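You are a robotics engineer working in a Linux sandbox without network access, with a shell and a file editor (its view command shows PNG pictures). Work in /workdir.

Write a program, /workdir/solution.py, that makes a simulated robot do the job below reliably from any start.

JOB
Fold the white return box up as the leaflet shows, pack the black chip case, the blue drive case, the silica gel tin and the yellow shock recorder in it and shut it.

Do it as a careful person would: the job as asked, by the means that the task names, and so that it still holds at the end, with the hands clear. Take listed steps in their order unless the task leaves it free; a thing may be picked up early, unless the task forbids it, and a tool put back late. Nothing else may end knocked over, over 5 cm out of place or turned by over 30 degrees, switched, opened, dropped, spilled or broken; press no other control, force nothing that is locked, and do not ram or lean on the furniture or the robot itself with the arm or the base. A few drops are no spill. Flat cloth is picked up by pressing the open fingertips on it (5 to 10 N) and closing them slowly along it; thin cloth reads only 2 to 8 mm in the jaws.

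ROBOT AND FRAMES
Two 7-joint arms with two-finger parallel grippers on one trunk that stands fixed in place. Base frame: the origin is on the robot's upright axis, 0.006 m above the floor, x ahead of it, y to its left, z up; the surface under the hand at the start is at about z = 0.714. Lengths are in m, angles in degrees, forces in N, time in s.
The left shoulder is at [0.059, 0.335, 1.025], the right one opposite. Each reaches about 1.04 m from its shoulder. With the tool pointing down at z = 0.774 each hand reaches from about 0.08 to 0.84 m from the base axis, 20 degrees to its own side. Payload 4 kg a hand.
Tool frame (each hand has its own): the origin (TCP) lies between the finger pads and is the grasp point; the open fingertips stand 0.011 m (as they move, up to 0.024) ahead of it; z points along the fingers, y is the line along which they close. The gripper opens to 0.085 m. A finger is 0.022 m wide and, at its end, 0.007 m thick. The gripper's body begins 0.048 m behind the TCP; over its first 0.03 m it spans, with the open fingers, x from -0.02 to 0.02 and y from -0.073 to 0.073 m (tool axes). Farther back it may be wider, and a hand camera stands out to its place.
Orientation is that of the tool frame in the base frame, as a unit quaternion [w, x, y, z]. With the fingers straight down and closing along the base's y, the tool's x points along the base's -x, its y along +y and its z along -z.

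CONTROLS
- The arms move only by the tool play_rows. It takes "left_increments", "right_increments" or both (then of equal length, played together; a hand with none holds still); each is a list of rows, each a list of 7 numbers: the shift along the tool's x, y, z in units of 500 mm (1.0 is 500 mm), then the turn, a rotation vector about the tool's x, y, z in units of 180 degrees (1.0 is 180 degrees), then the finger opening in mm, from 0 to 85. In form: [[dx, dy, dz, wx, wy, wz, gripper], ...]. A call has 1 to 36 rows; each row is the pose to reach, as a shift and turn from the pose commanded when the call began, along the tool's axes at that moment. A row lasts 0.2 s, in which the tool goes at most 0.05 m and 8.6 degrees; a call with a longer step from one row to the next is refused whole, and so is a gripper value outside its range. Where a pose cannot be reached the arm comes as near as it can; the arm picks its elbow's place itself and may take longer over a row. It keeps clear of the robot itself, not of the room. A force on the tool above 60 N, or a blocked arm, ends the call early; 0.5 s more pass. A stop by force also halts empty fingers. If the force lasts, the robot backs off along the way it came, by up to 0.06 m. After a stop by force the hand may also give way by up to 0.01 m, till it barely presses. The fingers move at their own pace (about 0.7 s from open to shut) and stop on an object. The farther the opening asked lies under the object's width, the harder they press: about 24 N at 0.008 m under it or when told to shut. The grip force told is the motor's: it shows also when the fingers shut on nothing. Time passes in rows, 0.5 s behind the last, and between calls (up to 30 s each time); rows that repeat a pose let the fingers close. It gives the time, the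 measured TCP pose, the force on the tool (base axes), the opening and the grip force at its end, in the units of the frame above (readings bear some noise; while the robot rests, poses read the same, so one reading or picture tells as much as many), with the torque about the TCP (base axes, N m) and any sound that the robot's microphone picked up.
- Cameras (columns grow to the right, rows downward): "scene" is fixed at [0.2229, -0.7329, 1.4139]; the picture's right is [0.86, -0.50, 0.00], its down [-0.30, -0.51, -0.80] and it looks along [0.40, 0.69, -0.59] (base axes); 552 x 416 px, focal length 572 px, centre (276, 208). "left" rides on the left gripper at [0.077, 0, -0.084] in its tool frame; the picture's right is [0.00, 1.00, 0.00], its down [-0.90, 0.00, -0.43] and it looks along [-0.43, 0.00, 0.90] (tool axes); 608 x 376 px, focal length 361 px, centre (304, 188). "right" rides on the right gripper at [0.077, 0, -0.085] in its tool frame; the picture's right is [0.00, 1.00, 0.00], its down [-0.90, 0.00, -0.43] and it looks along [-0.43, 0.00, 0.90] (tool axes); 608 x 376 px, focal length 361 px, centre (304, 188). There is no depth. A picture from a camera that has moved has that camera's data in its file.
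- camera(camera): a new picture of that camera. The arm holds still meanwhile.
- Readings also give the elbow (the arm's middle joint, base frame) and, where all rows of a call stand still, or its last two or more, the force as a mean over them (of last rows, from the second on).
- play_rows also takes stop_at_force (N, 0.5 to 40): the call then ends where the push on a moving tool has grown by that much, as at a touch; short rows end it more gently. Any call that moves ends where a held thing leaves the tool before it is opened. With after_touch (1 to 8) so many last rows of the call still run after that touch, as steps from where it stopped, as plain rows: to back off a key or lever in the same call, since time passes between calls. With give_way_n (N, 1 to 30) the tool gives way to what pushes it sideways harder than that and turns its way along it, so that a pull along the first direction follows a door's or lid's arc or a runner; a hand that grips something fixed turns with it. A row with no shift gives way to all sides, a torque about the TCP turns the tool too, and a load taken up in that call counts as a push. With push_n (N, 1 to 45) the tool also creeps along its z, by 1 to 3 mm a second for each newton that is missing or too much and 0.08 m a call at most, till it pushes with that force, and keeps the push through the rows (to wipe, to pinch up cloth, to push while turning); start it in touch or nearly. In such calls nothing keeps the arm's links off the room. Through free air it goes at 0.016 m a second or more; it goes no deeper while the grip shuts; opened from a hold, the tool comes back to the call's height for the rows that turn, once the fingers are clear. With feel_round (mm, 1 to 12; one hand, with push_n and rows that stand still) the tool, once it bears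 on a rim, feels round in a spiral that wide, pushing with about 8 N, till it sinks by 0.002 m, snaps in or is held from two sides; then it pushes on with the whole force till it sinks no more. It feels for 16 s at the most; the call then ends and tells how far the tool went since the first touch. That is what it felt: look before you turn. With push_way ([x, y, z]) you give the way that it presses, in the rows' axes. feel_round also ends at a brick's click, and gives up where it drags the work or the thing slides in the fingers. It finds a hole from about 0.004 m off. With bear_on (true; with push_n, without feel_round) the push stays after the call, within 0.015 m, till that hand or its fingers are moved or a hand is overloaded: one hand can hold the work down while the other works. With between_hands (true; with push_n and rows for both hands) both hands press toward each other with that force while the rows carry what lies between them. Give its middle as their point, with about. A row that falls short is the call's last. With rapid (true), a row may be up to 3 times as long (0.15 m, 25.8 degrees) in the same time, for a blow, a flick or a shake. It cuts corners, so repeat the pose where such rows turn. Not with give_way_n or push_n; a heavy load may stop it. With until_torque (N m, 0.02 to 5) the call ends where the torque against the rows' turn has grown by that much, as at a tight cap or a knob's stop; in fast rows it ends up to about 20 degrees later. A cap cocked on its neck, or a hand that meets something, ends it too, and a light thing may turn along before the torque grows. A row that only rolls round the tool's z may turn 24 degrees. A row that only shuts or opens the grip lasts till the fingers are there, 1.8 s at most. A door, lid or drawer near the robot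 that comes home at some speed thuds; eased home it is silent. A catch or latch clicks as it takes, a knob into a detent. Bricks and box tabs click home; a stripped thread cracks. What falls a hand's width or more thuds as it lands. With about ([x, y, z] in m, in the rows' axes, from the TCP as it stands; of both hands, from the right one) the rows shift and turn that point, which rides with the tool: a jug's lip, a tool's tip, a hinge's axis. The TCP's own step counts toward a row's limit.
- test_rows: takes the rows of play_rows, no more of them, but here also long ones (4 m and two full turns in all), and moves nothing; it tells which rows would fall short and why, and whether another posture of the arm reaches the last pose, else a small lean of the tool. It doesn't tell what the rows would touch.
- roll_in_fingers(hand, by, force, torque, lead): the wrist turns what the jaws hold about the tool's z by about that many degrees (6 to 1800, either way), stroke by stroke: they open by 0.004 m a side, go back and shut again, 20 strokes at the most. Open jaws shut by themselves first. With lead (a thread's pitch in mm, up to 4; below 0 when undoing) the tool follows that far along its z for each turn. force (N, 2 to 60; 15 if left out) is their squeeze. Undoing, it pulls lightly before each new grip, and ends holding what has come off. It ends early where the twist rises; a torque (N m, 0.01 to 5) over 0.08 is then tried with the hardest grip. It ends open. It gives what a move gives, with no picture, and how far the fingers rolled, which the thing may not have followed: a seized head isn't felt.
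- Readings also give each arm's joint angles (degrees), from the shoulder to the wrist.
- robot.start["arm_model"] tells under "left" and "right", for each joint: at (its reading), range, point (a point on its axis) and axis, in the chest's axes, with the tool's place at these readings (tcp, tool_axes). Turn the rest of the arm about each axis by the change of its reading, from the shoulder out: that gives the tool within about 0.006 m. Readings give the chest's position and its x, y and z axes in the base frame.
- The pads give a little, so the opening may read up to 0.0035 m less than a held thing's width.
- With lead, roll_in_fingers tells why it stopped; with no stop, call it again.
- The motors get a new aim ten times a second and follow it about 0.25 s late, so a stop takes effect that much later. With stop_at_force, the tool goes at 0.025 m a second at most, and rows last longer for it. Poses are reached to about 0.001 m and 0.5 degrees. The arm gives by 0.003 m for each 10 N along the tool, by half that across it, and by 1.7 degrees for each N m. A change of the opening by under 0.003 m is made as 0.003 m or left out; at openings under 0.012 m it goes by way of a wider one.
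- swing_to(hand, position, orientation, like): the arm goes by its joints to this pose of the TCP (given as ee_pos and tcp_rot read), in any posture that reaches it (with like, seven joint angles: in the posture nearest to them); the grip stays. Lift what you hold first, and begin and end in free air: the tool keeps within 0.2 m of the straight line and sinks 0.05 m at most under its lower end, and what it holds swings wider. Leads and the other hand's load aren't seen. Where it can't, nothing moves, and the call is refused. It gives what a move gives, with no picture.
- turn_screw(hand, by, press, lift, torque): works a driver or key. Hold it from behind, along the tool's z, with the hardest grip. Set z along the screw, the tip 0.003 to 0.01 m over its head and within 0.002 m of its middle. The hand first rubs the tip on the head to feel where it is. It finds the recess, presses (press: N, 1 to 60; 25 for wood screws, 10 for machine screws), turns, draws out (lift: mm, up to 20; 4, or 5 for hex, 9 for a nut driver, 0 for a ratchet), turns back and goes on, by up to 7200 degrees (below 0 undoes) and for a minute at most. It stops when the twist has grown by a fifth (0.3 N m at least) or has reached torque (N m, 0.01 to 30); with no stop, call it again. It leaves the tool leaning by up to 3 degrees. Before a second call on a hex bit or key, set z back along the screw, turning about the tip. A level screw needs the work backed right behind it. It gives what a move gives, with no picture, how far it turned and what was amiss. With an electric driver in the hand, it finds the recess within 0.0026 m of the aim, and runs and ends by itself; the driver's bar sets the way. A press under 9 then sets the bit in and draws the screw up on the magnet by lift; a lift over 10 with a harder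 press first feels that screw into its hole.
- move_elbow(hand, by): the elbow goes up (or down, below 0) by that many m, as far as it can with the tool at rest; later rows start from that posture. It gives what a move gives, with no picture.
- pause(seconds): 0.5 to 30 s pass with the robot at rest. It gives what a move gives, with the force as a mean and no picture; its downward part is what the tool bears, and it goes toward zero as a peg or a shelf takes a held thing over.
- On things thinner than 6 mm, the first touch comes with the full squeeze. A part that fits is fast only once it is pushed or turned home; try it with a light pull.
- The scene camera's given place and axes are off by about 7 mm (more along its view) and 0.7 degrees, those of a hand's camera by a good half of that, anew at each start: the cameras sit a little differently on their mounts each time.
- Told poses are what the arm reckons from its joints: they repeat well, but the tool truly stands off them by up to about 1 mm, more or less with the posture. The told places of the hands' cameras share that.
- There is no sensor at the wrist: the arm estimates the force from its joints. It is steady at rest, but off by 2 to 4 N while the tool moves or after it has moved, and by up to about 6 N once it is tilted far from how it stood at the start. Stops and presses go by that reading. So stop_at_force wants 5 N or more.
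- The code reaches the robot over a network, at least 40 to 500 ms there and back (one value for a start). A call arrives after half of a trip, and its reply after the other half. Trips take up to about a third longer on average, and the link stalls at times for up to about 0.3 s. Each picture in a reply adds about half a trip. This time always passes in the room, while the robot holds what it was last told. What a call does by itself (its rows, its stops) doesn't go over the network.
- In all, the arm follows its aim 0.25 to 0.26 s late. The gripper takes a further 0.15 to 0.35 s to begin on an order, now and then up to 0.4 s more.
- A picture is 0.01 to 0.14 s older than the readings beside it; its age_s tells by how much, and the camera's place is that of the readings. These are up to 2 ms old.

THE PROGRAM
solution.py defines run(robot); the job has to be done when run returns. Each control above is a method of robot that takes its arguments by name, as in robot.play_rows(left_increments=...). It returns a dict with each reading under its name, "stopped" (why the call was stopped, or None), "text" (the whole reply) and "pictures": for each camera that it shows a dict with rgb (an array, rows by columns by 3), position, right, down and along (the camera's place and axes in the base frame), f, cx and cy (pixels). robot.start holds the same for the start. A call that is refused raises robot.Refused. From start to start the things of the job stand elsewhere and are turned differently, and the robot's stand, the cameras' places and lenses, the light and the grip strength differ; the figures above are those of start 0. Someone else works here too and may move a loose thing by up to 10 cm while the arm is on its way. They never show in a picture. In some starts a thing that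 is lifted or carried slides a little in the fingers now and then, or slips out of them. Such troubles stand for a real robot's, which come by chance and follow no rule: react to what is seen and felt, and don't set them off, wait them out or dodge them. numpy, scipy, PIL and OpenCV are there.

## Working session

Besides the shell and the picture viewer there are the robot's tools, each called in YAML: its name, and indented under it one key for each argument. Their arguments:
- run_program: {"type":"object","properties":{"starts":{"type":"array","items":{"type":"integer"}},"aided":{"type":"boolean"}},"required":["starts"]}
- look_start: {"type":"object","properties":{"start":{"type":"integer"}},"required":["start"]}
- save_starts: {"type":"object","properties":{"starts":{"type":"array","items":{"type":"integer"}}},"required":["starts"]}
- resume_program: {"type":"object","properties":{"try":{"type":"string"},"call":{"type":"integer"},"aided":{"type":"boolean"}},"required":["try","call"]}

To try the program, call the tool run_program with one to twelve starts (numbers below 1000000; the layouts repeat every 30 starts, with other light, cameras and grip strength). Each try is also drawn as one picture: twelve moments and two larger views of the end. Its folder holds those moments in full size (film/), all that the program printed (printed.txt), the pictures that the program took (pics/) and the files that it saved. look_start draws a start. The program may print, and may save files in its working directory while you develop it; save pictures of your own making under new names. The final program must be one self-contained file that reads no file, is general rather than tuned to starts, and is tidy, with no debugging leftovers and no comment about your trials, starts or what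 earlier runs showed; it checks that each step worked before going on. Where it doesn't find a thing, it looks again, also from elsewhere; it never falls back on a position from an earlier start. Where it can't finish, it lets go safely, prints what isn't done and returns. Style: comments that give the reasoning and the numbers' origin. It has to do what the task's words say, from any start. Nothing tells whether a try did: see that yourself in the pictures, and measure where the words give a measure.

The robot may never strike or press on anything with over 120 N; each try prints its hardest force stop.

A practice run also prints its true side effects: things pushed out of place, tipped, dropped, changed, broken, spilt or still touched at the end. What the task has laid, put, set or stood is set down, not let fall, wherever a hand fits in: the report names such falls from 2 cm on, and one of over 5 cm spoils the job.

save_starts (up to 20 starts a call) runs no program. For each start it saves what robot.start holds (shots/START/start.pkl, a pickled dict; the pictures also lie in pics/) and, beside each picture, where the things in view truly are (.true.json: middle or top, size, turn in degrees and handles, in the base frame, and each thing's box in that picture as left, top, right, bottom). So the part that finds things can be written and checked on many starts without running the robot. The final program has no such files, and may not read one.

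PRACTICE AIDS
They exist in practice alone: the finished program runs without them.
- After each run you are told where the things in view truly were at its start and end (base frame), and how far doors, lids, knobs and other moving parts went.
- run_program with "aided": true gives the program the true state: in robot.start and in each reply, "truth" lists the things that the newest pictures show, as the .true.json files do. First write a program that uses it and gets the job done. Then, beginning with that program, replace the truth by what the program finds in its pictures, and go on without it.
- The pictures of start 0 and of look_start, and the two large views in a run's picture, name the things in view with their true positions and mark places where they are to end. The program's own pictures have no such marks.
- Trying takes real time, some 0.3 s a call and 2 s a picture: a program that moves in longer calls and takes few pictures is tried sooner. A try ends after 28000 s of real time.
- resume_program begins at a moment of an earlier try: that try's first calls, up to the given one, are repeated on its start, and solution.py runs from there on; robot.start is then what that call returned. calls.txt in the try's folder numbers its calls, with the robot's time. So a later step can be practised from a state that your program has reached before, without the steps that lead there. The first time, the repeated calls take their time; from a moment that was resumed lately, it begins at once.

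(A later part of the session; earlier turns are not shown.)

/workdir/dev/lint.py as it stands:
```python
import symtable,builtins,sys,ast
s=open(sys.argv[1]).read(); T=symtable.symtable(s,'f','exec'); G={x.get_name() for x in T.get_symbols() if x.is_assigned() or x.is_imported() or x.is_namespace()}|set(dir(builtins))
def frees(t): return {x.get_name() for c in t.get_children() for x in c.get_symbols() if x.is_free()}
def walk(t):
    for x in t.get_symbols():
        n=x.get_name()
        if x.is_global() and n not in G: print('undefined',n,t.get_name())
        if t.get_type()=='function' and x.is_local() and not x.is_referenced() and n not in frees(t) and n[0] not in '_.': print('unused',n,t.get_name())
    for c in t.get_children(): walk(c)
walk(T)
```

resume_program:
  try: "088_start223"
  call: 213
  aided: true

```text
start 223: the program ran to its end; ended at 978 s after 285 calls; force stops 0; side effects: silica gel tin was let fall 3 cm into its place; picture: runs/105_start223/film.png
truly, at the start (base frame, m): white return box middle [0.502, -0.002, 0.719], turned -29.0 degrees; black chip case middle [0.652, -0.205, 0.726], turned -30.0 degrees; white return box inside top [0.503, -0.001, 0.721], turned -29.0 degrees; blue drive case middle [0.705, -0.131, 0.726], turned -58.0 degrees; silica gel tin middle [0.762, -0.054, 0.726], turned -61.0 degrees; yellow shock recorder middle [0.811, 0.036, 0.727], turned -49.0 degrees; white return box right front ear middle [0.56, -0.162, 0.719], turned to -0.0 degrees (shut 90.0, open 0.0); white return box inner wall middle [0.421, -0.151, 0.719], turned to -0.0 degrees (shut 90.0, open 0.0); white return box wall top middle [0.435, -0.126, 0.719], turned to -0.0 degrees (shut 90.0, open 0.0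); white return box front wall middle [0.449, -0.101, 0.719], turned to -0.0 degrees (shut 90.0, open 0.0); white return box left back ear middle [0.445, 0.157, 0.719], turned to 0.0 degrees (shut 90.0, open 0.0); white return box left lid wing middle [0.507, 0.249, 0.719], turned to 0.0 degrees (shut 90.0, open 0.0); white return box right side middle [0.614, -0.063, 0.719], turned to 0.0 degrees (shut 90.0, open 0.0); white return box back wall middle [0.556, 0.096, 0.719], turned to -0.0 degrees (shut 90.0, open 0.0); white return box lid middle [0.608, 0.19, 0.719], turned to -0.0 degrees (shut 90.0, open 0.0); white return box left front ear middle [0.337, -0.04, 0.719], turned to -0.0 degrees (shut 90.0, open 0.0)
truly, at the end (base frame, m): white return box middle [0.489, 0.003, 0.719], turned -27.0 degrees; black chip case middle [0.47, 0.056, 0.729], turned -27.0 degrees; white return box inside top [0.489, 0.004, 0.721], turned -27.0 degrees; blue drive case middle [0.502, -0.049, 0.729], turned -34.0 degrees; silica gel tin middle [0.59, 0.018, 0.743], turned -99.0 degrees; yellow shock recorder middle [0.536, 0.018, 0.73], turned 149.0 degrees; white return box right back ear middle [0.594, 0.046, 0.745], turned to 82.6 degrees (shut 90.0, open 0.0); white return box right side middle [0.579, -0.044, 0.745], turned to 89.2 degrees (shut 90.0, open 0.0); white return box wall top middle [0.45, -0.072, 0.77], turned to 90.5 degrees (shut 90.0, open 0.0); white return box inner wall middle [0.452, -0.068, 0.745], turned to 88.6 degrees (shut 90.0, open 0.0); white return box back wall middle [0.54, 0.103, 0.719], turned to 0.0 degrees (shut 90.0, open 0.0); white return box front wall middle [0.449, -0.074, 0.745], turned to 89.4 degrees (shut 90.0, open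 0.0); white return box left back ear middle [0.461, 0.108, 0.744], turned to 94.2 degrees (shut 90.0, open 0.0); white return box left side middle [0.399, 0.049, 0.745], turned to 91.5 degrees (shut 90.0, open 0.0); white return box lid middle [0.589, 0.198, 0.719], turned to -0.0 degrees (shut 90.0, open 0.0); white return box right lid wing middle [0.694, 0.147, 0.719], turned to 0.4 degrees (shut 90.0, open 0.0)
truly, parts that move: white return box right front ear turns from 90 (shut) to 0 (open) degrees: -0 at the start, -0 to 89.6 on the way, 89.6 at the end; white return box inner wall turns from 90 (shut) to 0 (open) degrees: -0 at the start, -0 to 88.6 on the way, 88.6 at the end; white return box wall top turns from 90 (shut) to 0 (open) degrees: -0 at the start, -0 to 90.6 on the way, 90.5 at the end; white return box front wall turns from 90 (shut) to 0 (open) degrees: -0 at the start, -0 to 89.5 on the way, 89.4 at the end; white return box left back ear turns from 90 (shut) to 0 (open) degrees: 0 at the start, 0 to 94.3 on the way, 94.2 at the end; white return box left lid wing turns from 90 (shut) to 0 (open) degrees: 0 at the start, 0 to 0 on the way, -0 at the end; white return box right side turns from 90 (shut) to 0 (open) degrees: 0 at the start, 0 to 91.5 on the way, 89.2 at the end; white return box back wall turns from 90 (shut) to 0 (open) degrees: -0 at the start, -0.1 to -0 on the way, 0 at the end
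```

```bash
cd /workdir && cat runs/105_start223/drops.txt | cut -c1-170; ls runs/105_start223/pics | tail -22 | tr '\n' ' '
```

```text
packed black at[39 39 11] tilt 0 yaw -89
packed blue  at[-27 -37 11] tilt 0 yaw -90
DROP 18 silic at[46 -78 26] tilt 90 yaw 179
    disc 5 0.45 err [-109 49 -18]
    disc 3 None
  trouble the silica gel tin is not found silic at[46 -78 26] tilt 90 yaw 179
DROP 22 yello at[60 -78 59] tilt 6 yaw -12
    outline23 n5 0.80 err [-1 -1 0] tilt 0
    outline26 n3 0.69 err [0 1 0] tilt 0
DROP 18 yello at[8 -10 20] tilt 148 yaw 119
    outline31 n5 0.80 err [2 0 5] tilt 0
    outline34 n3 0.76 err [1 -2 -12] tilt 0
DROP 26 yello at[-1 -67 22] tilt 17 yaw 34
    outline39 n3 0.61 err [-0 -1 -14] tilt 0
  trouble the yellow shock recorder is not in the jaws yello at[-1 -72 21] tilt 16 yaw 37
    outline45 n3 0.63 err [-0 -1 -13] tilt 0
    outline48 n3 0.66 err [0 -1 -4] tilt 0
packed yello at[42 -39 12] tilt 0 yaw 89
511_scene.json 511_scene.png 516_right.json 516_right.png 519_right.json 519_right.png 524_left.json 524_left.png 529_right.json 529_right.png 531_right.json 531_right.png 534_right.json 534_right.png 543_right.json 543_right.png 545_right.json 545_right.png 548_right.json 548_right.png 550_scene.json 550_scene.png 
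```

```bash
cd /workdir && cat src/*.py > solution.py && cp solution.py tmp/final_v7.py && python3 dev/lint.py solution.py | grep -i undefined; awk 'length>120' solution.py; python3 -c "import solution" && grep -n -i -E "truth|open\(|pickle|trial|start [0-9]|earlier|debug" solution.py; wc -l solution.py
```

```text
475:    def score(trial):
476:        return (sum((view.match(trial.marks(view, trial.shown(view, panels)), 1.2) - 0.15).sum() for view in views)
477:                - 0.01 * sum(abs(trial[name] - box[name]) for name in ranges))
479:    *earlier, last = ranges.values()
480:    angles = grid(*(steps(*span, 5) for span in earlier), steps(*last, 2))
2071 solution.py
```

run_program:
  starts: [247,248,249,250,251,252,254,255,256,257,258,259]

```text
start 247: the program ran to its end; ended at 107 s after 52 calls; force stops 0; side effects: none; picture: runs/106_start247/film.png
truly, at the start (base frame, m): white return box middle [0.472, -0.027, 0.723], turned -88.0 degrees; black chip case middle [0.285, -0.227, 0.73], turned 82.0 degrees; white return box inside top [0.474, -0.026, 0.724], turned -88.0 degrees; blue drive case middle [0.393, -0.236, 0.73], turned -151.0 degrees; silica gel tin middle [0.53, -0.229, 0.73], turned -90.0 degrees; yellow shock recorder middle [0.636, -0.23, 0.73], turned 154.0 degrees; folded blue t-shirt middle [0.446, -0.462, 0.751], turned -92.0 degrees; folded blue t-shirt middle [0.464, -0.458, 0.731], turned -95.0 degrees; return box leaflet middle [0.807, -0.439, 0.854], turned -96.0 degrees; white return box left front ear middle [0.355, 0.096, 0.723], turned to -0.0 degrees (shut 90.0, open 0.0); white return box front wall middle [0.36, -0.03, 0.723], turned to -0.0 degrees (shut 90.0, open 0.0); white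 return box wall top middle [0.331, -0.032, 0.723], turned to -0.0 degrees (shut 90.0, open 0.0); white return box inner wall middle [0.302, -0.033, 0.723], turned to -0.0 degrees (shut 90.0, open 0.0); white return box left side middle [0.467, 0.101, 0.723], turned to 0.0 degrees (shut 90.0, open 0.0); white return box right front ear middle [0.364, -0.157, 0.723], turned to -0.0 degrees (shut 90.0, open 0.0); white return box left back ear middle [0.579, 0.104, 0.723], turned to 0.0 degrees (shut 90.0, open 0.0)
truly, at the end (base frame, m): white return box middle [0.472, -0.027, 0.723], turned -88.0 degrees; black chip case middle [0.285, -0.227, 0.73], turned 82.0 degrees; white return box inside top [0.474, -0.026, 0.724], turned -88.0 degrees; blue drive case middle [0.393, -0.236, 0.73], turned -151.0 degrees; silica gel tin middle [0.53, -0.229, 0.73], turned -90.0 degrees; yellow shock recorder middle [0.636, -0.23, 0.73], turned 154.0 degrees; white return box left back ear middle [0.579, 0.104, 0.723], turned to 0.0 degrees (shut 90.0, open 0.0)
truly, parts that move: white return box left front ear turns from 90 (shut) to 0 (open) degrees: -0 at the start, -0 to -0 on the way, -0 at the end; white return box front wall turns from 90 (shut) to 0 (open) degrees: -0 at the start, -0 to -0 on the way, -0 at the end; white return box wall top turns from 90 (shut) to 0 (open) degrees: -0 at the start, -0 to -0 on the way, -0 at the end; white return box inner wall turns from 90 (shut) to 0 (open) degrees: -0 at the start, -0 to -0 on the way, -0 at the end; white return box left side turns from 90 (shut) to 0 (open) degrees: 0 at the start, 0 to 0 on the way, 0 at the end; white return box right front ear turns from 90 (shut) to 0 (open) degrees: -0 at the start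, -0 to -0 on the way, -0 at the end; white return box left back ear turns from 90 (shut) to 0 (open) degrees: 0 at the start, 0 to 0 on the way, 0 at the end; white return box right side turns from 90 (shut) to 0 (open) degrees: 0 at the start, 0 to 0 on the way, 0 at the end
Trouble: the flat box is not found
Trouble: the flat box is not found
Trouble: the flat box is not found
Trouble: the flat box is not found
Not done: finding the flat box, folding the right side, folding the left side, folding the left ears, folding the right ears, raising the front wall, locking the front wall, packing the black chip case, packing the blue drive case, packing the silica gel tin, packing the yellow shock recorder, raising the back wall and the lid, folding the wings and the flap, shutting the lid

start 248: the program ran to its end; ended at 785 s after 358 calls; force stops 0; side effects: none; picture: runs/106_start248/film.png
truly, at the start (base frame, m): white return box middle [0.539, -0.033, 0.72], turned -85.0 degrees; black chip case middle [0.242, -0.051, 0.727], turned -48.0 degrees; white return box inside top [0.54, -0.032, 0.721], turned -85.0 degrees; blue drive case middle [0.336, -0.213, 0.727], turned -149.0 degrees; silica gel tin middle [0.5, -0.235, 0.727], turned -80.0 degrees; yellow shock recorder middle [0.595, -0.239, 0.727], turned 13.0 degrees; white return box left side middle [0.528, 0.094, 0.72], turned to 0.0 degrees (shut 90.0, open 0.0); white return box left back ear middle [0.64, 0.103, 0.72], turned to 0.0 degrees (shut 90.0, open 0.0); white return box left front ear middle [0.416, 0.085, 0.72], turned to -0.0 degrees (shut 90.0, open 0.0); white return box back wall middle [0.651, -0.023, 0.72], turned to -0.0 degrees (shut 90.0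, open 0.0); folded blue t-shirt middle [0.412, -0.451, 0.748], turned -92.0 degrees; white return box front wall middle [0.427, -0.042, 0.72], turned to -0.0 degrees (shut 90.0, open 0.0); folded blue t-shirt middle [0.43, -0.447, 0.727], turned -94.0 degrees; white return box wall top middle [0.398, -0.044, 0.72], turned to -0.0 degrees (shut 90.0, open 0.0); white return box left lid wing middle [0.751, 0.102, 0.72], turned to 0.0 degrees (shut 90.0, open 0.0); return box leaflet middle [0.769, -0.39, 0.851], turned -94.0 degrees
truly, at the end (base frame, m): white return box middle [0.489, -0.031, 0.72], turned -74.0 degrees; black chip case middle [0.539, -0.069, 0.73], turned -78.0 degrees; white return box inside top [0.491, -0.03, 0.721], turned -74.0 degrees; blue drive case middle [0.457, -0.006, 0.73], turned -77.0 degrees; silica gel tin middle [0.472, -0.08, 0.73], turned -78.0 degrees; yellow shock recorder middle [0.523, 0.008, 0.73], turned 11.0 degrees; white return box lid middle [0.496, -0.029, 0.77], turned to 92.7 degrees (shut 90.0, open 0.0); white return box right lid wing middle [0.519, -0.122, 0.75], turned to 91.5 degrees (shut 90.0, open 0.0); white return box wall top middle [0.409, -0.053, 0.771], turned to 87.4 degrees (shut 90.0, open 0.0); white return box right side middle [0.517, -0.128, 0.745], turned to 91.4 degrees (shut 90.0, open 0.0); white return box lid flap middle [0.417, -0.051, 0.748], turned to 87.0 degrees (shut 90.0, open 0.0); white return box inner wall middle [0.412, -0.052, 0.746], turned to 91.8 degrees (shut 90.0, open 0.0); white return box front wall middle [0.405, -0.054, 0.745], turned to 89.5 degrees (shut 90.0, open 0.0); white return box right back ear middle [0.588, -0.078, 0.745], turned to 92.2 degrees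 (shut 90.0, open 0.0); white return box back wall middle [0.573, -0.007, 0.745], turned to 87.7 degrees (shut 90.0, open 0.0); white return box left lid wing middle [0.466, 0.063, 0.75], turned to 90.8 degrees (shut 90.0, open 0.0)
truly, parts that move: white return box left side turns from 90 (shut) to 0 (open) degrees: 0 at the start, 0 to 158.6 on the way, 91.4 at the end; white return box left back ear turns from 90 (shut) to 0 (open) degrees: 0 at the start, -71.4 to 161.6 on the way, 92.2 at the end; white return box left front ear turns from 90 (shut) to 0 (open) degrees: -0 at the start, -71.4 to 152.4 on the way, 89.6 at the end; white return box back wall turns from 90 (shut) to 0 (open) degrees: -0 at the start, -0.4 to 90.6 on the way, 87.7 at the end; white return box front wall turns from 90 (shut) to 0 (open) degrees: -0 at the start, -0 to 90.5 on the way, 89.5 at the end; white return box wall top turns from 90 (shut) to 0 (open) degrees: -0 at the start, -0.5 to 93.6 on the way, 87.4 at the end; white return box left lid wing turns from 90 (shut) to 0 (open) degrees: 0 at the start, -0.4 to 152 on the way, 90.8 at the end; white return box right side turns from 90 (shut) to 0 (open) degrees: 0 at the start, 0 to 159.4 on the way, 91.4 at the end
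The box is folded, packed and shut.

start 249: the program ran to its end; ended at 821 s after 351 calls; force stops 0; side effects: none; picture: runs/106_start249/film.png
truly, at the start (base frame, m): white return box middle [0.556, 0.113, 0.719], turned -92.0 degrees; black chip case middle [0.338, -0.032, 0.726], turned 54.0 degrees; white return box inside top [0.558, 0.113, 0.72], turned -92.0 degrees; blue drive case middle [0.348, -0.108, 0.726], turned -11.0 degrees; silica gel tin middle [0.461, -0.129, 0.726], turned 47.0 degrees; yellow shock recorder middle [0.649, -0.109, 0.726], turned 167.0 degrees; folded blue t-shirt middle [0.467, -0.354, 0.747], turned -95.0 degrees; folded blue t-shirt middle [0.485, -0.351, 0.726], turned -97.0 degrees; return box leaflet middle [0.822, -0.348, 0.85], turned -99.0 degrees; white return box left front ear middle [0.449, 0.244, 0.719], turned to -0.0 degrees (shut 90.0, open 0.0); white return box left side middle [0.561, 0.24, 0.719], turned to 0.0 degrees (shut 90.0, open 0.0); white return box right side middle [0.551, -0.015, 0.719], turned to 0.0 degrees (shut 90.0, open 0.0); white return box right back ear middle [0.663, -0.019, 0.719], turned to 0.0 degrees (shut 90.0, open 0.0); white return box front wall middle [0.444, 0.117, 0.719], turned to -0.0 degrees (shut 90.0, open 0.0); white return box wall top middle [0.415, 0.118, 0.719], turned to -0.0 degrees (shut 90.0, open 0.0); white return box inner wall middle [0.387, 0.119, 0.719], turned to -0.0 degrees (shut 90.0, open 0.0)
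truly, at the end (base frame, m): white return box middle [0.476, 0.099, 0.719], turned -75.0 degrees; black chip case middle [0.441, 0.129, 0.729], turned 104.0 degrees; white return box inside top [0.478, 0.099, 0.72], turned -75.0 degrees; blue drive case middle [0.525, 0.064, 0.729], turned 11.0 degrees; silica gel tin middle [0.46, 0.052, 0.729], turned 75.0 degrees; yellow shock recorder middle [0.511, 0.14, 0.729], turned -169.0 degrees; white return box lid middle [0.483, 0.101, 0.769], turned to 93.0 degrees (shut 90.0, open 0.0); white return box right lid wing middle [0.506, 0.007, 0.749], turned to 91.4 degrees (shut 90.0, open 0.0); white return box wall top middle [0.396, 0.077, 0.77], turned to 86.9 degrees (shut 90.0, open 0.0); white return box right side middle [0.503, 0.002, 0.745], turned to 91.4 degrees (shut 90.0, open 0.0); white return box lid flap middle [0.404, 0.079, 0.747], turned to 86.8 degrees (shut 90.0, open 0.0); white return box inner wall middle [0.4, 0.078, 0.745], turned to 92.2 degrees (shut 90.0, open 0.0); white return box front wall middle [0.393, 0.076, 0.745], turned to 89.5 degrees (shut 90.0, open 0.0); white return box right back ear middle [0.575, 0.051, 0.744], turned to 91.9 degrees (shut 90.0, open 0.0); white return box back wall middle [0.561, 0.122, 0.745], turned to 87.7 degrees (shut 90.0, open 0.0); white return box left lid wing middle [0.454, 0.193, 0.749], turned to 91.0 degrees (shut 90.0, open 0.0)
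truly, parts that move: white return box left front ear turns from 90 (shut) to 0 (open) degrees: -0 at the start, -69.8 to 157.9 on the way, 89.6 at the end; white return box left side turns from 90 (shut) to 0 (open) degrees: 0 at the start, 0 to 158.1 on the way, 91.3 at the end; white return box right side turns from 90 (shut) to 0 (open) degrees: 0 at the start, 0 to 157.6 on the way, 91.4 at the end; white return box right back ear turns from 90 (shut) to 0 (open) degrees: 0 at the start, -68 to 161.5 on the way, 91.9 at the end; white return box front wall turns from 90 (shut) to 0 (open) degrees: -0 at the start, -0 to 90.5 on the way, 89.5 at the end; white return box wall top turns from 90 (shut) to 0 (open) degrees: -0 at the start, -1.6 to 92.6 on the way, 86.9 at the end; white return box inner wall turns from 90 (shut) to 0 (open) degrees: -0 at the start, -0 to 110.5 on the way, 92.2 at the end; white return box right front ear turns from 90 (shut) to 0 (open) degrees: -0 at the start, -68.1 to 156.9 on the way, 89.6 at the end
The box is folded, packed and shut.

start 250: the program ran to its end; ended at 809 s after 366 calls; force stops 0; side effects: none; picture: runs/106_start250/film.png
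truly, at the start (base frame, m): white return box middle [0.543, 0.109, 0.724], turned -101.0 degrees; black chip case middle [0.374, -0.109, 0.731], turned -97.0 degrees; white return box inside top [0.544, 0.109, 0.725], turned -101.0 degrees; blue drive case middle [0.453, -0.127, 0.731], turned -104.0 degrees; silica gel tin middle [0.569, -0.141, 0.731], turned -151.0 degrees; yellow shock recorder middle [0.34, -0.02, 0.731], turned 40.0 degrees; folded blue t-shirt middle [0.457, -0.361, 0.751], turned -103.0 degrees; folded blue t-shirt middle [0.475, -0.36, 0.731], turned -106.0 degrees; white return box left side middle [0.567, 0.234, 0.724], turned to 0.0 degrees (shut 90.0, open 0.0); white return box front wall middle [0.432, 0.131, 0.724], turned to -0.0 degrees (shut 90.0, open 0.0); white return box left front ear middle [0.457, 0.256, 0.724], turned to -0.0 degrees (shut 90.0, open 0.0); white return box wall top middle [0.404, 0.137, 0.724], turned to -0.0 degrees (shut 90.0, open 0.0); white return box inner wall middle [0.376, 0.142, 0.724], turned to -0.0 degrees (shut 90.0, open 0.0); white return box back wall middle [0.653, 0.088, 0.724], turned to -0.0 degrees (shut 90.0, open 0.0); white return box left back ear middle [0.677, 0.212, 0.724], turned to 0.0 degrees (shut 90.0, open 0.0); white return box right side middle [0.518, -0.016, 0.724], turned to 0.0 degrees (shut 90.0, open 0.0)
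truly, at the end (base frame, m): white return box middle [0.465, 0.111, 0.724], turned -66.0 degrees; black chip case middle [0.516, 0.085, 0.734], turned -68.0 degrees; white return box inside top [0.467, 0.112, 0.725], turned -66.0 degrees; blue drive case middle [0.425, 0.13, 0.734], turned -67.0 degrees; silica gel tin middle [0.487, 0.158, 0.734], turned -125.0 degrees; yellow shock recorder middle [0.453, 0.06, 0.734], turned 113.0 degrees; white return box lid middle [0.471, 0.114, 0.774], turned to 92.8 degrees (shut 90.0, open 0.0); white return box right lid wing middle [0.508, 0.025, 0.754], turned to 91.3 degrees (shut 90.0, open 0.0); white return box wall top middle [0.389, 0.077, 0.775], turned to 86.6 degrees (shut 90.0, open 0.0); white return box right side middle [0.507, 0.019, 0.749], turned to 91.2 degrees (shut 90.0, open 0.0); white return box lid flap middle [0.396, 0.08, 0.752], turned to 86.9 degrees (shut 90.0, open 0.0); white return box inner wall middle [0.392, 0.078, 0.75], turned to 92.6 degrees (shut 90.0, open 0.0); white return box front wall middle [0.386, 0.075, 0.749], turned to 89.5 degrees (shut 90.0, open 0.0); white return box right back ear middle [0.57, 0.079, 0.748], turned to 91.8 degrees (shut 90.0, open 0.0); white return box back wall middle [0.545, 0.147, 0.749], turned to 87.7 degrees (shut 90.0, open 0.0); white return box left lid wing middle [0.429, 0.201, 0.754], turned to 90.8 degrees (shut 90.0, open 0.0)
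truly, parts that move: white return box left side turns from 90 (shut) to 0 (open) degrees: 0 at the start, 0 to 158.2 on the way, 91.5 at the end; white return box front wall turns from 90 (shut) to 0 (open) degrees: -0 at the start, -0 to 90.5 on the way, 89.5 at the end; white return box left front ear turns from 90 (shut) to 0 (open) degrees: -0 at the start, -70 to 159.7 on the way, 89.6 at the end; white return box wall top turns from 90 (shut) to 0 (open) degrees: -0 at the start, -3.4 to 90.8 on the way, 86.6 at the end; white return box inner wall turns from 90 (shut) to 0 (open) degrees: -0 at the start, -0 to 110 on the way, 92.6 at the end; white return box back wall turns from 90 (shut) to 0 (open) degrees: -0 at the start, -0.3 to 90.6 on the way, 87.7 at the end; white return box left back ear turns from 90 (shut) to 0 (open) degrees: 0 at the start, -69.9 to 160.2 on the way, 91.9 at the end; white return box right side turns from 90 (shut) to 0 (open) degrees: 0 at the start, 0 to 157.6 on the way, 91.2 at the end
The box is folded, packed and shut.

start 251: the program ran to its end; ended at 805 s after 368 calls; force stops 0; side effects: none; picture: runs/106_start251/film.png
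truly, at the start (base frame, m): white return box middle [0.575, 0.105, 0.721], turned -64.0 degrees; black chip case middle [0.363, -0.136, 0.728], turned 87.0 degrees; white return box inside top [0.577, 0.106, 0.723], turned -64.0 degrees; blue drive case middle [0.374, -0.063, 0.728], turned -150.0 degrees; silica gel tin middle [0.616, -0.093, 0.728], turned -57.0 degrees; yellow shock recorder middle [0.734, -0.123, 0.729], turned 150.0 degrees; white return box left back ear middle [0.62, 0.268, 0.721], turned to 0.0 degrees (shut 90.0, open 0.0); white return box left side middle [0.52, 0.22, 0.721], turned to 0.0 degrees (shut 90.0, open 0.0); white return box back wall middle [0.676, 0.154, 0.721], turned to -0.0 degrees (shut 90.0, open 0.0); white return box left lid wing middle [0.724, 0.307, 0.721], turned to 0.0 degrees (shut 90.0, open 0.0); white return box left front ear middle [0.418, 0.17, 0.721], turned to -0.0 degrees (shut 90.0, open 0.0); white return box lid middle [0.772, 0.201, 0.721], turned to -0.0 degrees (shut 90.0, open 0.0); white return box front wall middle [0.474, 0.056, 0.721], turned to -0.0 degrees (shut 90.0, open 0.0); white return box right front ear middle [0.529, -0.058, 0.721], turned to -0.0 degrees (shut 90.0, open 0.0); white return box wall top middle [0.448, 0.044, 0.721], turned to -0.0 degrees (shut 90.0, open 0.0); white return box inner wall middle [0.423, 0.031, 0.721], turned to -0.0 degrees (shut 90.0, open 0.0)
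truly, at the end (base frame, m): white return box middle [0.48, 0.078, 0.721], turned -66.0 degrees; black chip case middle [0.505, 0.124, 0.731], turned 110.0 degrees; white return box inside top [0.481, 0.078, 0.723], turned -66.0 degrees; blue drive case middle [0.47, 0.028, 0.731], turned 113.0 degrees; silica gel tin middle [0.446, 0.101, 0.731], turned -69.0 degrees; yellow shock recorder middle [0.534, 0.052, 0.732], turned -159.0 degrees; white return box lid middle [0.486, 0.081, 0.772], turned to 92.4 degrees (shut 90.0, open 0.0); white return box right lid wing middle [0.523, -0.009, 0.752], turned to 91.5 degrees (shut 90.0, open 0.0); white return box wall top middle [0.404, 0.043, 0.772], turned to 88.6 degrees (shut 90.0, open 0.0); white return box right side middle [0.521, -0.014, 0.747], turned to 91.4 degrees (shut 90.0, open 0.0); white return box lid flap middle [0.411, 0.046, 0.75], turned to 87.3 degrees (shut 90.0, open 0.0); white return box inner wall middle [0.407, 0.045, 0.747], turned to 90.6 degrees (shut 90.0, open 0.0); white return box front wall middle [0.401, 0.042, 0.747], turned to 89.4 degrees (shut 90.0, open 0.0); white return box right back ear middle [0.584, 0.046, 0.746], turned to 92.5 degrees (shut 90.0, open 0.0); white return box back wall middle [0.559, 0.114, 0.747], turned to 87.8 degrees (shut 90.0, open 0.0); white return box left lid wing middle [0.443, 0.167, 0.752], turned to 91.0 degrees (shut 90.0, open 0.0)
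truly, parts that move: white return box left back ear turns from 90 (shut) to 0 (open) degrees: 0 at the start, -72 to 161.3 on the way, 92.5 at the end; white return box left side turns from 90 (shut) to 0 (open) degrees: 0 at the start, 0 to 158.8 on the way, 91.5 at the end; white return box back wall turns from 90 (shut) to 0 (open) degrees: -0 at the start, -0.4 to 90.6 on the way, 87.8 at the end; white return box left lid wing turns from 90 (shut) to 0 (open) degrees: 0 at the start, -0.4 to 152.1 on the way, 91 at the end; white return box left front ear turns from 90 (shut) to 0 (open) degrees: -0 at the start, -72 to 155.3 on the way, 89.6 at the end; white return box lid turns from 90 (shut) to 0 (open) degrees: -0 at the start, -0.8 to 92.4 on the way, 92.4 at the end; white return box front wall turns from 90 (shut) to 0 (open) degrees: -0 at the start, -0 to 90.5 on the way, 89.4 at the end; white return box right front ear turns from 90 (shut) to 0 (open) degrees: -0 at the start, -70.9 to 156.8 on the way, 89.6 at the end
The box is folded, packed and shut.

start 252: the program ran to its end; ended at 850 s after 381 calls; force stops 0; side effects: none; picture: runs/106_start252/film.png
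truly, at the start (base frame, m): white return box middle [0.55, 0.095, 0.731], turned -50.0 degrees; black chip case middle [0.512, -0.158, 0.738], turned -156.0 degrees; white return box inside top [0.551, 0.097, 0.733], turned -50.0 degrees; blue drive case middle [0.582, -0.145, 0.738], turned -79.0 degrees; silica gel tin middle [0.705, -0.075, 0.738], turned -40.0 degrees; yellow shock recorder middle [0.833, -0.059, 0.739], turned -167.0 degrees; white return box left front ear middle [0.382, 0.12, 0.731], turned to -0.0 degrees (shut 90.0, open 0.0); white return box left side middle [0.467, 0.193, 0.731], turned to 0.0 degrees (shut 90.0, open 0.0); white return box front wall middle [0.464, 0.023, 0.731], turned to -0.0 degrees (shut 90.0, open 0.0); white return box wall top middle [0.442, 0.004, 0.731], turned to -0.0 degrees (shut 90.0, open 0.0); white return box inner wall middle [0.42, -0.014, 0.731], turned to -0.0 degrees (shut 90.0, open 0.0); white return box right front ear middle [0.546, -0.074, 0.731], turned to -0.0 degrees (shut 90.0, open 0.0); folded blue t-shirt middle [0.664, -0.357, 0.759], turned -78.0 degrees; white return box left back ear middle [0.553, 0.265, 0.731], turned to 0.0 degrees (shut 90.0, open 0.0); folded blue t-shirt middle [0.679, -0.349, 0.739], turned -80.0 degrees; white return box back wall middle [0.635, 0.168, 0.731], turned to -0.0 degrees (shut 90.0, open 0.0)
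truly, at the end (base frame, m): white return box middle [0.48, 0.079, 0.731], turned -69.0 degrees; black chip case middle [0.506, 0.125, 0.741], turned -161.0 degrees; white return box inside top [0.481, 0.08, 0.733], turned -69.0 degrees; blue drive case middle [0.465, 0.029, 0.741], turned -70.0 degrees; silica gel tin middle [0.441, 0.106, 0.741], turned -72.0 degrees; yellow shock recorder middle [0.531, 0.049, 0.742], turned 108.0 degrees; white return box lid middle [0.486, 0.082, 0.782], turned to 92.3 degrees (shut 90.0, open 0.0); white return box right lid wing middle [0.517, -0.01, 0.762], turned to 91.7 degrees (shut 90.0, open 0.0); white return box wall top middle [0.401, 0.05, 0.782], turned to 87.5 degrees (shut 90.0, open 0.0); white return box right side middle [0.515, -0.015, 0.757], turned to 91.5 degrees (shut 90.0, open 0.0); white return box lid flap middle [0.409, 0.053, 0.761], turned to 87.4 degrees (shut 90.0, open 0.0); white return box inner wall middle [0.405, 0.051, 0.757], turned to 91.6 degrees (shut 90.0, open 0.0); white return box front wall middle [0.398, 0.049, 0.757], turned to 89.4 degrees (shut 90.0, open 0.0); white return box right back ear middle [0.582, 0.04, 0.756], turned to 92.8 degrees (shut 90.0, open 0.0); white return box back wall middle [0.562, 0.11, 0.757], turned to 87.8 degrees (shut 90.0, open 0.0); white return box left lid wing middle [0.449, 0.171, 0.762], turned to 91.9 degrees (shut 90.0, open 0.0)
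truly, parts that move: white return box left front ear turns from 90 (shut) to 0 (open) degrees: -0 at the start, -72.9 to 155.6 on the way, 89.6 at the end; white return box left side turns from 90 (shut) to 0 (open) degrees: 0 at the start, 0 to 159.1 on the way, 91.5 at the end; white return box front wall turns from 90 (shut) to 0 (open) degrees: -0 at the start, -0 to 90.5 on the way, 89.4 at the end; white return box wall top turns from 90 (shut) to 0 (open) degrees: -0 at the start, -2.5 to 92.5 on the way, 87.5 at the end; white return box inner wall turns from 90 (shut) to 0 (open) degrees: -0 at the start, -0 to 110.6 on the way, 91.6 at the end; white return box right front ear turns from 90 (shut) to 0 (open) degrees: -0 at the start, -70.5 to 156.3 on the way, 89.6 at the end; white return box left back ear turns from 90 (shut) to 0 (open) degrees: 0 at the start, -72.8 to 160.6 on the way, 92.7 at the end; white return box back wall turns from 90 (shut) to 0 (open) degrees: -0 at the start, -0.1 to 90.6 on the way, 87.8 at the end
Trouble: the right back ear stands at 80 degrees
The box is folded, packed and shut.

start 254: the program ran to its end; ended at 862 s after 361 calls; force stops 0; side effects: none; picture: runs/106_start254/film.png
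truly, at the start (base frame, m): white return box middle [0.39, 0.091, 0.723], turned -100.0 degrees; black chip case middle [0.361, -0.172, 0.73], turned 110.0 degrees; white return box inside top [0.391, 0.091, 0.725], turned -100.0 degrees; blue drive case middle [0.597, -0.115, 0.73], turned 171.0 degrees; silica gel tin middle [0.699, -0.074, 0.73], turned -60.0 degrees; yellow shock recorder middle [0.474, -0.137, 0.731], turned 74.0 degrees; white return box left back ear middle [0.522, 0.197, 0.723], turned to 0.0 degrees (shut 90.0, open 0.0); white return box left side middle [0.412, 0.217, 0.723], turned to 0.0 degrees (shut 90.0, open 0.0); folded blue t-shirt middle [0.586, -0.352, 0.751], turned -76.0 degrees; white return box left lid wing middle [0.629, 0.167, 0.723], turned to 0.0 degrees (shut 90.0, open 0.0); white return box back wall middle [0.5, 0.072, 0.723], turned to 0.0 degrees (shut 90.0, open 0.0); folded blue t-shirt middle [0.601, -0.344, 0.731], turned -78.0 degrees; white return box left front ear middle [0.301, 0.236, 0.723], turned to -0.0 degrees (shut 90.0, open 0.0); white return box lid middle [0.605, 0.053, 0.723], turned to -0.0 degrees (shut 90.0, open 0.0); white return box front wall middle [0.279, 0.111, 0.723], turned to -0.0 degrees (shut 90.0, open 0.0); white return box right back ear middle [0.477, -0.053, 0.723], turned to 0.0 degrees (shut 90.0, open 0.0)
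truly, at the end (base frame, m): white return box middle [0.444, 0.106, 0.723], turned -76.0 degrees; black chip case middle [0.41, 0.138, 0.733], turned 102.0 degrees; white return box inside top [0.445, 0.106, 0.725], turned -76.0 degrees; blue drive case middle [0.491, 0.068, 0.733], turned -171.0 degrees; silica gel tin middle [0.426, 0.064, 0.733], turned -48.0 degrees; yellow shock recorder middle [0.476, 0.146, 0.734], turned 9.0 degrees; white return box lid middle [0.45, 0.108, 0.773], turned to 93.2 degrees (shut 90.0, open 0.0); white return box right lid wing middle [0.471, 0.013, 0.753], turned to 91.0 degrees (shut 90.0, open 0.0); white return box wall top middle [0.363, 0.086, 0.775], turned to 89.8 degrees (shut 90.0, open 0.0); white return box right side middle [0.468, 0.008, 0.749], turned to 91.4 degrees (shut 90.0, open 0.0); white return box lid flap middle [0.371, 0.088, 0.75], turned to 86.7 degrees (shut 90.0, open 0.0); white return box inner wall middle [0.366, 0.087, 0.749], turned to 89.4 degrees (shut 90.0, open 0.0); white return box front wall middle [0.359, 0.085, 0.749], turned to 89.4 degrees (shut 90.0, open 0.0); white return box right back ear middle [0.54, 0.055, 0.748], turned to 93.7 degrees (shut 90.0, open 0.0); white return box back wall middle [0.529, 0.127, 0.749], turned to 87.9 degrees (shut 90.0, open 0.0); white return box left lid wing middle [0.424, 0.201, 0.753], turned to 91.3 degrees (shut 90.0, open 0.0)
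truly, parts that move: white return box left back ear turns from 90 (shut) to 0 (open) degrees: 0 at the start, -72.1 to 162.6 on the way, 93.8 at the end; white return box left side turns from 90 (shut) to 0 (open) degrees: 0 at the start, 0 to 158.9 on the way, 91.5 at the end; white return box left lid wing turns from 90 (shut) to 0 (open) degrees: 0 at the start, -0.4 to 152.7 on the way, 91.3 at the end; white return box back wall turns from 90 (shut) to 0 (open) degrees: 0 at the start, -0.8 to 90.6 on the way, 87.9 at the end; white return box left front ear turns from 90 (shut) to 0 (open) degrees: -0 at the start, -72.2 to 157.5 on the way, 89.6 at the end; white return box lid turns from 90 (shut) to 0 (open) degrees: -0 at the start, -0.8 to 93.2 on the way, 93.2 at the end; white return box front wall turns from 90 (shut) to 0 (open) degrees: -0 at the start, -0 to 90.5 on the way, 89.4 at the end; white return box right back ear turns from 90 (shut) to 0 (open) degrees: 0 at the start, -70.3 to 162.3 on the way, 93.7 at the end
The box is folded, packed and shut.

start 255: the program ran to its end; ended at 913 s after 396 calls; force stops 0; side effects: none; picture: runs/106_start255/film.png
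truly, at the start (base frame, m): white return box middle [0.623, 0.098, 0.724], turned -24.0 degrees; black chip case middle [0.659, -0.163, 0.731], turned -38.0 degrees; white return box inside top [0.624, 0.099, 0.726], turned -24.0 degrees; blue drive case middle [0.745, -0.102, 0.731], turned -124.0 degrees; silica gel tin middle [0.789, -0.023, 0.731], turned -11.0 degrees; yellow shock recorder middle [0.835, 0.063, 0.732], turned -149.0 degrees; white return box left back ear middle [0.553, 0.252, 0.724], turned to 0.0 degrees (shut 90.0, open 0.0); white return box left side middle [0.507, 0.15, 0.724], turned to 0.0 degrees (shut 90.0, open 0.0); white return box inner wall middle [0.553, -0.057, 0.724], turned to -0.0 degrees (shut 90.0, open 0.0); white return box left lid wing middle [0.608, 0.349, 0.724], turned to 0.0 degrees (shut 90.0, open 0.0); white return box back wall middle [0.669, 0.2, 0.724], turned to -0.0 degrees (shut 90.0, open 0.0); white return box left front ear middle [0.461, 0.047, 0.724], turned to -0.0 degrees (shut 90.0, open 0.0); white return box wall top middle [0.565, -0.031, 0.724], turned to -0.0 degrees (shut 90.0, open 0.0); white return box front wall middle [0.577, -0.005, 0.724], turned to -0.0 degrees (shut 90.0, open 0.0); white return box lid middle [0.713, 0.298, 0.724], turned to 0.0 degrees (shut 90.0, open 0.0); white return box right front ear middle [0.693, -0.057, 0.724], turned to -0.0 degrees (shut 90.0, open 0.0)
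truly, at the end (base frame, m): white return box middle [0.465, -0.024, 0.724], turned -60.0 degrees; black chip case middle [0.521, -0.044, 0.734], turned 28.0 degrees; white return box inside top [0.466, -0.023, 0.726], turned -60.0 degrees; blue drive case middle [0.421, -0.006, 0.734], turned 119.0 degrees; silica gel tin middle [0.458, -0.075, 0.734], turned -31.0 degrees; yellow shock recorder middle [0.482, 0.025, 0.735], turned -151.0 degrees; white return box lid middle [0.471, -0.02, 0.774], turned to 92.9 degrees (shut 90.0, open 0.0); white return box right lid wing middle [0.516, -0.106, 0.754], turned to 91.3 degrees (shut 90.0, open 0.0); white return box wall top middle [0.392, -0.065, 0.775], turned to 88.5 degrees (shut 90.0, open 0.0); white return box right side middle [0.515, -0.111, 0.75], turned to 91.4 degrees (shut 90.0, open 0.0); white return box lid flap middle [0.4, -0.061, 0.752], turned to 86.9 degrees (shut 90.0, open 0.0); white return box inner wall middle [0.396, -0.063, 0.75], turned to 90.7 degrees (shut 90.0, open 0.0); white return box front wall middle [0.39, -0.067, 0.75], turned to 89.4 degrees (shut 90.0, open 0.0); white return box right back ear middle [0.572, -0.046, 0.749], turned to 92.0 degrees (shut 90.0, open 0.0); white return box back wall middle [0.541, 0.02, 0.75], turned to 87.7 degrees (shut 90.0, open 0.0); white return box left lid wing middle [0.42, 0.062, 0.754], turned to 91.3 degrees (shut 90.0, open 0.0)
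truly, parts that move: white return box left back ear turns from 90 (shut) to 0 (open) degrees: 0 at the start, -69.4 to 160.8 on the way, 92.1 at the end; white return box left side turns from 90 (shut) to 0 (open) degrees: 0 at the start, 0 to 158 on the way, 91.4 at the end; white return box inner wall turns from 90 (shut) to 0 (open) degrees: -0 at the start, -0 to 110.4 on the way, 90.7 at the end; white return box left lid wing turns from 90 (shut) to 0 (open) degrees: 0 at the start, -0.1 to 152.7 on the way, 91.3 at the end; white return box back wall turns from 90 (shut) to 0 (open) degrees: -0 at the start, -0.2 to 90.6 on the way, 87.7 at the end; white return box left front ear turns from 90 (shut) to 0 (open) degrees: -0 at the start, -69.5 to 155.4 on the way, 89.6 at the end; white return box wall top turns from 90 (shut) to 0 (open) degrees: -0 at the start, -3.8 to 92.2 on the way, 88.5 at the end; white return box front wall turns from 90 (shut) to 0 (open) degrees: -0 at the start, -0.1 to 90.5 on the way, 89.4 at the end
Trouble: stopped in row 14 (right hand): the held thing left the tool; the commanded pose is now the measured one
The box is folded, packed and shut.

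start 256: the program ran to its end; ended at 776 s after 351 calls; force stops 0; side effects: none; picture: runs/106_start256/film.png
truly, at the start (base frame, m): white return box middle [0.498, 0.075, 0.716], turned -69.0 degrees; black chip case middle [0.616, -0.09, 0.723], turned 159.0 degrees; white return box inside top [0.5, 0.075, 0.718], turned -69.0 degrees; blue drive case middle [0.523, -0.127, 0.723], turned 12.0 degrees; silica gel tin middle [0.782, -0.039, 0.723], turned 22.0 degrees; yellow shock recorder middle [0.702, -0.063, 0.724], turned -55.0 degrees; white return box left side middle [0.453, 0.194, 0.716], turned to 0.0 degrees (shut 90.0, open 0.0); white return box left back ear middle [0.558, 0.233, 0.716], turned to 0.0 degrees (shut 90.0, open 0.0); white return box back wall middle [0.603, 0.115, 0.716], turned to -0.0 degrees (shut 90.0, open 0.0); white return box left front ear middle [0.348, 0.154, 0.716], turned to -0.0 degrees (shut 90.0, open 0.0); white return box left lid wing middle [0.665, 0.263, 0.716], turned to 0.0 degrees (shut 90.0, open 0.0); white return box right front ear middle [0.438, -0.084, 0.716], turned to -0.0 degrees (shut 90.0, open 0.0); white return box front wall middle [0.393, 0.035, 0.716], turned to -0.0 degrees (shut 90.0, open 0.0); white return box lid middle [0.703, 0.153, 0.716], turned to 0.0 degrees (shut 90.0, open 0.0); white return box wall top middle [0.366, 0.025, 0.716], turned to -0.0 degrees (shut 90.0, open 0.0); white return box right side middle [0.543, -0.044, 0.716], turned to 0.0 degrees (shut 90.0, open 0.0)
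truly, at the end (base frame, m): white return box middle [0.466, 0.092, 0.716], turned -63.0 degrees; black chip case middle [0.487, 0.14, 0.726], turned -155.0 degrees; white return box inside top [0.468, 0.093, 0.718], turned -63.0 degrees; blue drive case middle [0.459, 0.04, 0.726], turned 117.0 degrees; silica gel tin middle [0.428, 0.114, 0.726], turned 25.0 degrees; yellow shock recorder middle [0.519, 0.069, 0.727], turned 26.0 degrees; white return box lid middle [0.472, 0.095, 0.767], turned to 92.6 degrees (shut 90.0, open 0.0); white return box right lid wing middle [0.514, 0.008, 0.747], turned to 91.3 degrees (shut 90.0, open 0.0); white return box wall top middle [0.392, 0.054, 0.767], turned to 86.4 degrees (shut 90.0, open 0.0); white return box right side middle [0.512, 0.002, 0.742], turned to 91.4 degrees (shut 90.0, open 0.0); white return box lid flap middle [0.399, 0.057, 0.745], turned to 87.2 degrees (shut 90.0, open 0.0); white return box inner wall middle [0.395, 0.055, 0.743], turned to 92.8 degrees (shut 90.0, open 0.0); white return box front wall middle [0.389, 0.052, 0.742], turned to 89.5 degrees (shut 90.0, open 0.0); white return box right back ear middle [0.572, 0.065, 0.741], turned to 92.5 degrees (shut 90.0, open 0.0); white return box back wall middle [0.544, 0.132, 0.742], turned to 87.8 degrees (shut 90.0, open 0.0); white return box left lid wing middle [0.425, 0.179, 0.747], turned to 91.4 degrees (shut 90.0, open 0.0)
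truly, parts that move: white return box left side turns from 90 (shut) to 0 (open) degrees: 0 at the start, 0 to 157.2 on the way, 91.4 at the end; white return box left back ear turns from 90 (shut) to 0 (open) degrees: 0 at the start, -66.5 to 160.5 on the way, 92.4 at the end; white return box back wall turns from 90 (shut) to 0 (open) degrees: -0 at the start, -0.1 to 90.6 on the way, 87.8 at the end; white return box left front ear turns from 90 (shut) to 0 (open) degrees: -0 at the start, -66.5 to 156.9 on the way, 89.6 at the end; white return box left lid wing turns from 90 (shut) to 0 (open) degrees: 0 at the start, -0.5 to 153 on the way, 91.4 at the end; white return box right front ear turns from 90 (shut) to 0 (open) degrees: -0 at the start, -72.3 to 157.4 on the way, 89.6 at the end; white return box front wall turns from 90 (shut) to 0 (open) degrees: -0 at the start, -0 to 90.5 on the way, 89.5 at the end; white return box lid turns from 90 (shut) to 0 (open) degrees: 0 at the start, -1.8 to 92.6 on the way, 92.6 at the end
The box is folded, packed and shut.

start 257: the program ran to its end; ended at 804 s after 369 calls; force stops 0; side effects: none; picture: runs/106_start257/film.png
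truly, at the start (base frame, m): white return box middle [0.47, 0.129, 0.722], turned -78.0 degrees; black chip case middle [0.406, -0.107, 0.729], turned 152.0 degrees; white return box inside top [0.472, 0.13, 0.723], turned -78.0 degrees; blue drive case middle [0.505, -0.125, 0.729], turned 37.0 degrees; silica gel tin middle [0.59, -0.08, 0.729], turned 53.0 degrees; yellow shock recorder middle [0.66, -0.059, 0.729], turned -79.0 degrees; folded blue t-shirt middle [0.583, -0.354, 0.749], turned -81.0 degrees; folded blue t-shirt middle [0.599, -0.346, 0.729], turned -84.0 degrees; white return box left side middle [0.444, 0.254, 0.722], turned to 0.0 degrees (shut 90.0, open 0.0); white return box left back ear middle [0.554, 0.276, 0.722], turned to 0.0 degrees (shut 90.0, open 0.0); white return box back wall middle [0.58, 0.152, 0.722], turned to -0.0 degrees (shut 90.0, open 0.0); white return box left front ear middle [0.334, 0.231, 0.722], turned to -0.0 degrees (shut 90.0, open 0.0); white return box front wall middle [0.36, 0.106, 0.722], turned to -0.0 degrees (shut 90.0, open 0.0); white return box left lid wing middle [0.664, 0.289, 0.722], turned to 0.0 degrees (shut 90.0, open 0.0); white return box lid middle [0.685, 0.174, 0.722], turned to 0.0 degrees (shut 90.0, open 0.0); white return box wall top middle [0.332, 0.1, 0.722], turned to -0.0 degrees (shut 90.0, open 0.0)
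truly, at the end (base frame, m): white return box middle [0.452, 0.126, 0.722], turned -67.0 degrees; black chip case middle [0.504, 0.1, 0.732], turned -160.0 degrees; white return box inside top [0.453, 0.127, 0.723], turned -67.0 degrees; blue drive case middle [0.41, 0.15, 0.732], turned 111.0 degrees; silica gel tin middle [0.441, 0.078, 0.732], turned 49.0 degrees; yellow shock recorder middle [0.479, 0.173, 0.732], turned -160.0 degrees; white return box lid middle [0.458, 0.129, 0.772], turned to 92.4 degrees (shut 90.0, open 0.0); white return box right lid wing middle [0.492, 0.038, 0.753], turned to 91.5 degrees (shut 90.0, open 0.0); white return box wall top middle [0.375, 0.094, 0.773], turned to 87.6 degrees (shut 90.0, open 0.0); white return box right side middle [0.491, 0.033, 0.747], turned to 91.4 degrees (shut 90.0, open 0.0); white return box lid flap middle [0.382, 0.097, 0.751], turned to 87.3 degrees (shut 90.0, open 0.0); white return box inner wall middle [0.378, 0.095, 0.748], turned to 91.5 degrees (shut 90.0, open 0.0); white return box front wall middle [0.372, 0.093, 0.747], turned to 89.4 degrees (shut 90.0, open 0.0); white return box right back ear middle [0.555, 0.091, 0.746], turned to 92.2 degrees (shut 90.0, open 0.0); white return box back wall middle [0.533, 0.16, 0.747], turned to 87.7 degrees (shut 90.0, open 0.0); white return box left lid wing middle [0.418, 0.217, 0.753], turned to 91.5 degrees (shut 90.0, open 0.0)
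truly, parts that move: white return box left side turns from 90 (shut) to 0 (open) degrees: 0 at the start, 0 to 157.6 on the way, 91.5 at the end; white return box left back ear turns from 90 (shut) to 0 (open) degrees: 0 at the start, -68 to 160.5 on the way, 92.1 at the end; white return box back wall turns from 90 (shut) to 0 (open) degrees: -0 at the start, -0.8 to 90.6 on the way, 87.7 at the end; white return box left front ear turns from 90 (shut) to 0 (open) degrees: -0 at the start, -68.1 to 156.5 on the way, 89.6 at the end; white return box front wall turns from 90 (shut) to 0 (open) degrees: -0 at the start, -0 to 90.5 on the way, 89.4 at the end; white return box left lid wing turns from 90 (shut) to 0 (open) degrees: 0 at the start, -0.1 to 152.9 on the way, 91.5 at the end; white return box lid turns from 90 (shut) to 0 (open) degrees: 0 at the start, -0.8 to 92.4 on the way, 92.4 at the end; white return box wall top turns from 90 (shut) to 0 (open) degrees: -0 at the start, -1.4 to 91.7 on the way, 87.6 at the end
Trouble: the blue drive case is not in the jaws
The box is folded, packed and shut.

start 258: the program ran to its end; ended at 845 s after 371 calls; force stops 0; side effects: none; picture: runs/106_start258/film.png
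truly, at the start (base frame, m): white return box middle [0.419, 0.103, 0.712], turned -79.0 degrees; black chip case middle [0.414, -0.125, 0.719], turned -158.0 degrees; white return box inside top [0.421, 0.103, 0.713], turned -79.0 degrees; blue drive case middle [0.502, -0.097, 0.719], turned -20.0 degrees; silica gel tin middle [0.596, -0.11, 0.719], turned -88.0 degrees; yellow shock recorder middle [0.675, -0.042, 0.719], turned -167.0 degrees; white return box back wall middle [0.529, 0.125, 0.712], turned to -0.0 degrees (shut 90.0, open 0.0); folded blue t-shirt middle [0.626, -0.326, 0.74], turned -79.0 degrees; white return box left back ear middle [0.504, 0.249, 0.712], turned to 0.0 degrees (shut 90.0, open 0.0); white return box lid middle [0.634, 0.145, 0.712], turned to -0.0 degrees (shut 90.0, open 0.0); folded blue t-shirt middle [0.642, -0.317, 0.719], turned -81.0 degrees; white return box left lid wing middle [0.615, 0.261, 0.712], turned to 0.0 degrees (shut 90.0, open 0.0); white return box left side middle [0.394, 0.227, 0.712], turned to 0.0 degrees (shut 90.0, open 0.0); white return box right back ear middle [0.554, 0.0, 0.712], turned to 0.0 degrees (shut 90.0, open 0.0); white return box right lid wing middle [0.66, 0.032, 0.712], turned to 0.0 degrees (shut 90.0, open 0.0); white return box right side middle [0.444, -0.022, 0.712], turned to 0.0 degrees (shut 90.0, open 0.0)
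truly, at the end (base frame, m): white return box middle [0.453, 0.112, 0.712], turned -74.0 degrees; black chip case middle [0.502, 0.079, 0.722], turned -166.0 degrees; white return box inside top [0.455, 0.112, 0.713], turned -74.0 degrees; blue drive case middle [0.419, 0.139, 0.722], turned 104.0 degrees; silica gel tin middle [0.436, 0.065, 0.722], turned -78.0 degrees; yellow shock recorder middle [0.485, 0.154, 0.722], turned -167.0 degrees; white return box right lid wing middle [0.483, 0.02, 0.743], turned to 91.1 degrees (shut 90.0, open 0.0); white return box lid middle [0.46, 0.114, 0.763], turned to 92.3 degrees (shut 90.0, open 0.0); white return box right side middle [0.481, 0.015, 0.737], turned to 91.4 degrees (shut 90.0, open 0.0); white return box wall top middle [0.373, 0.089, 0.763], turned to 88.3 degrees (shut 90.0, open 0.0); white return box right back ear middle [0.552, 0.065, 0.737], turned to 92.9 degrees (shut 90.0, open 0.0); white return box lid flap middle [0.381, 0.091, 0.741], turned to 87.4 degrees (shut 90.0, open 0.0); white return box inner wall middle [0.377, 0.09, 0.738], turned to 90.9 degrees (shut 90.0, open 0.0); white return box front wall middle [0.37, 0.088, 0.737], turned to 89.4 degrees (shut 90.0, open 0.0); white return box back wall middle [0.537, 0.136, 0.737], turned to 87.8 degrees (shut 90.0, open 0.0); white return box left lid wing middle [0.43, 0.206, 0.743], turned to 91.5 degrees (shut 90.0, open 0.0)
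truly, parts that move: white return box back wall turns from 90 (shut) to 0 (open) degrees: -0 at the start, -0.5 to 90.6 on the way, 87.8 at the end; white return box left back ear turns from 90 (shut) to 0 (open) degrees: 0 at the start, -70 to 162.4 on the way, 92.9 at the end; white return box lid turns from 90 (shut) to 0 (open) degrees: -0 at the start, -0.7 to 92.3 on the way, 92.3 at the end; white return box left lid wing turns from 90 (shut) to 0 (open) degrees: 0 at the start, -0.1 to 153.1 on the way, 91.5 at the end; white return box left side turns from 90 (shut) to 0 (open) degrees: 0 at the start, 0 to 158.2 on the way, 91.4 at the end; white return box right back ear turns from 90 (shut) to 0 (open) degrees: 0 at the start, -72.2 to 163.2 on the way, 92.9 at the end; white return box right lid wing turns from 90 (shut) to 0 (open) degrees: 0 at the start, 0 to 152.5 on the way, 91.1 at the end; white return box right side turns from 90 (shut) to 0 (open) degrees: 0 at the start, 0 to 158.9 on the way, 91.4 at the end
The box is folded, packed and shut.

start 259: the program ran to its end; ended at 938 s after 353 calls; force stops 0; side effects: none; picture: runs/106_start259/film.png
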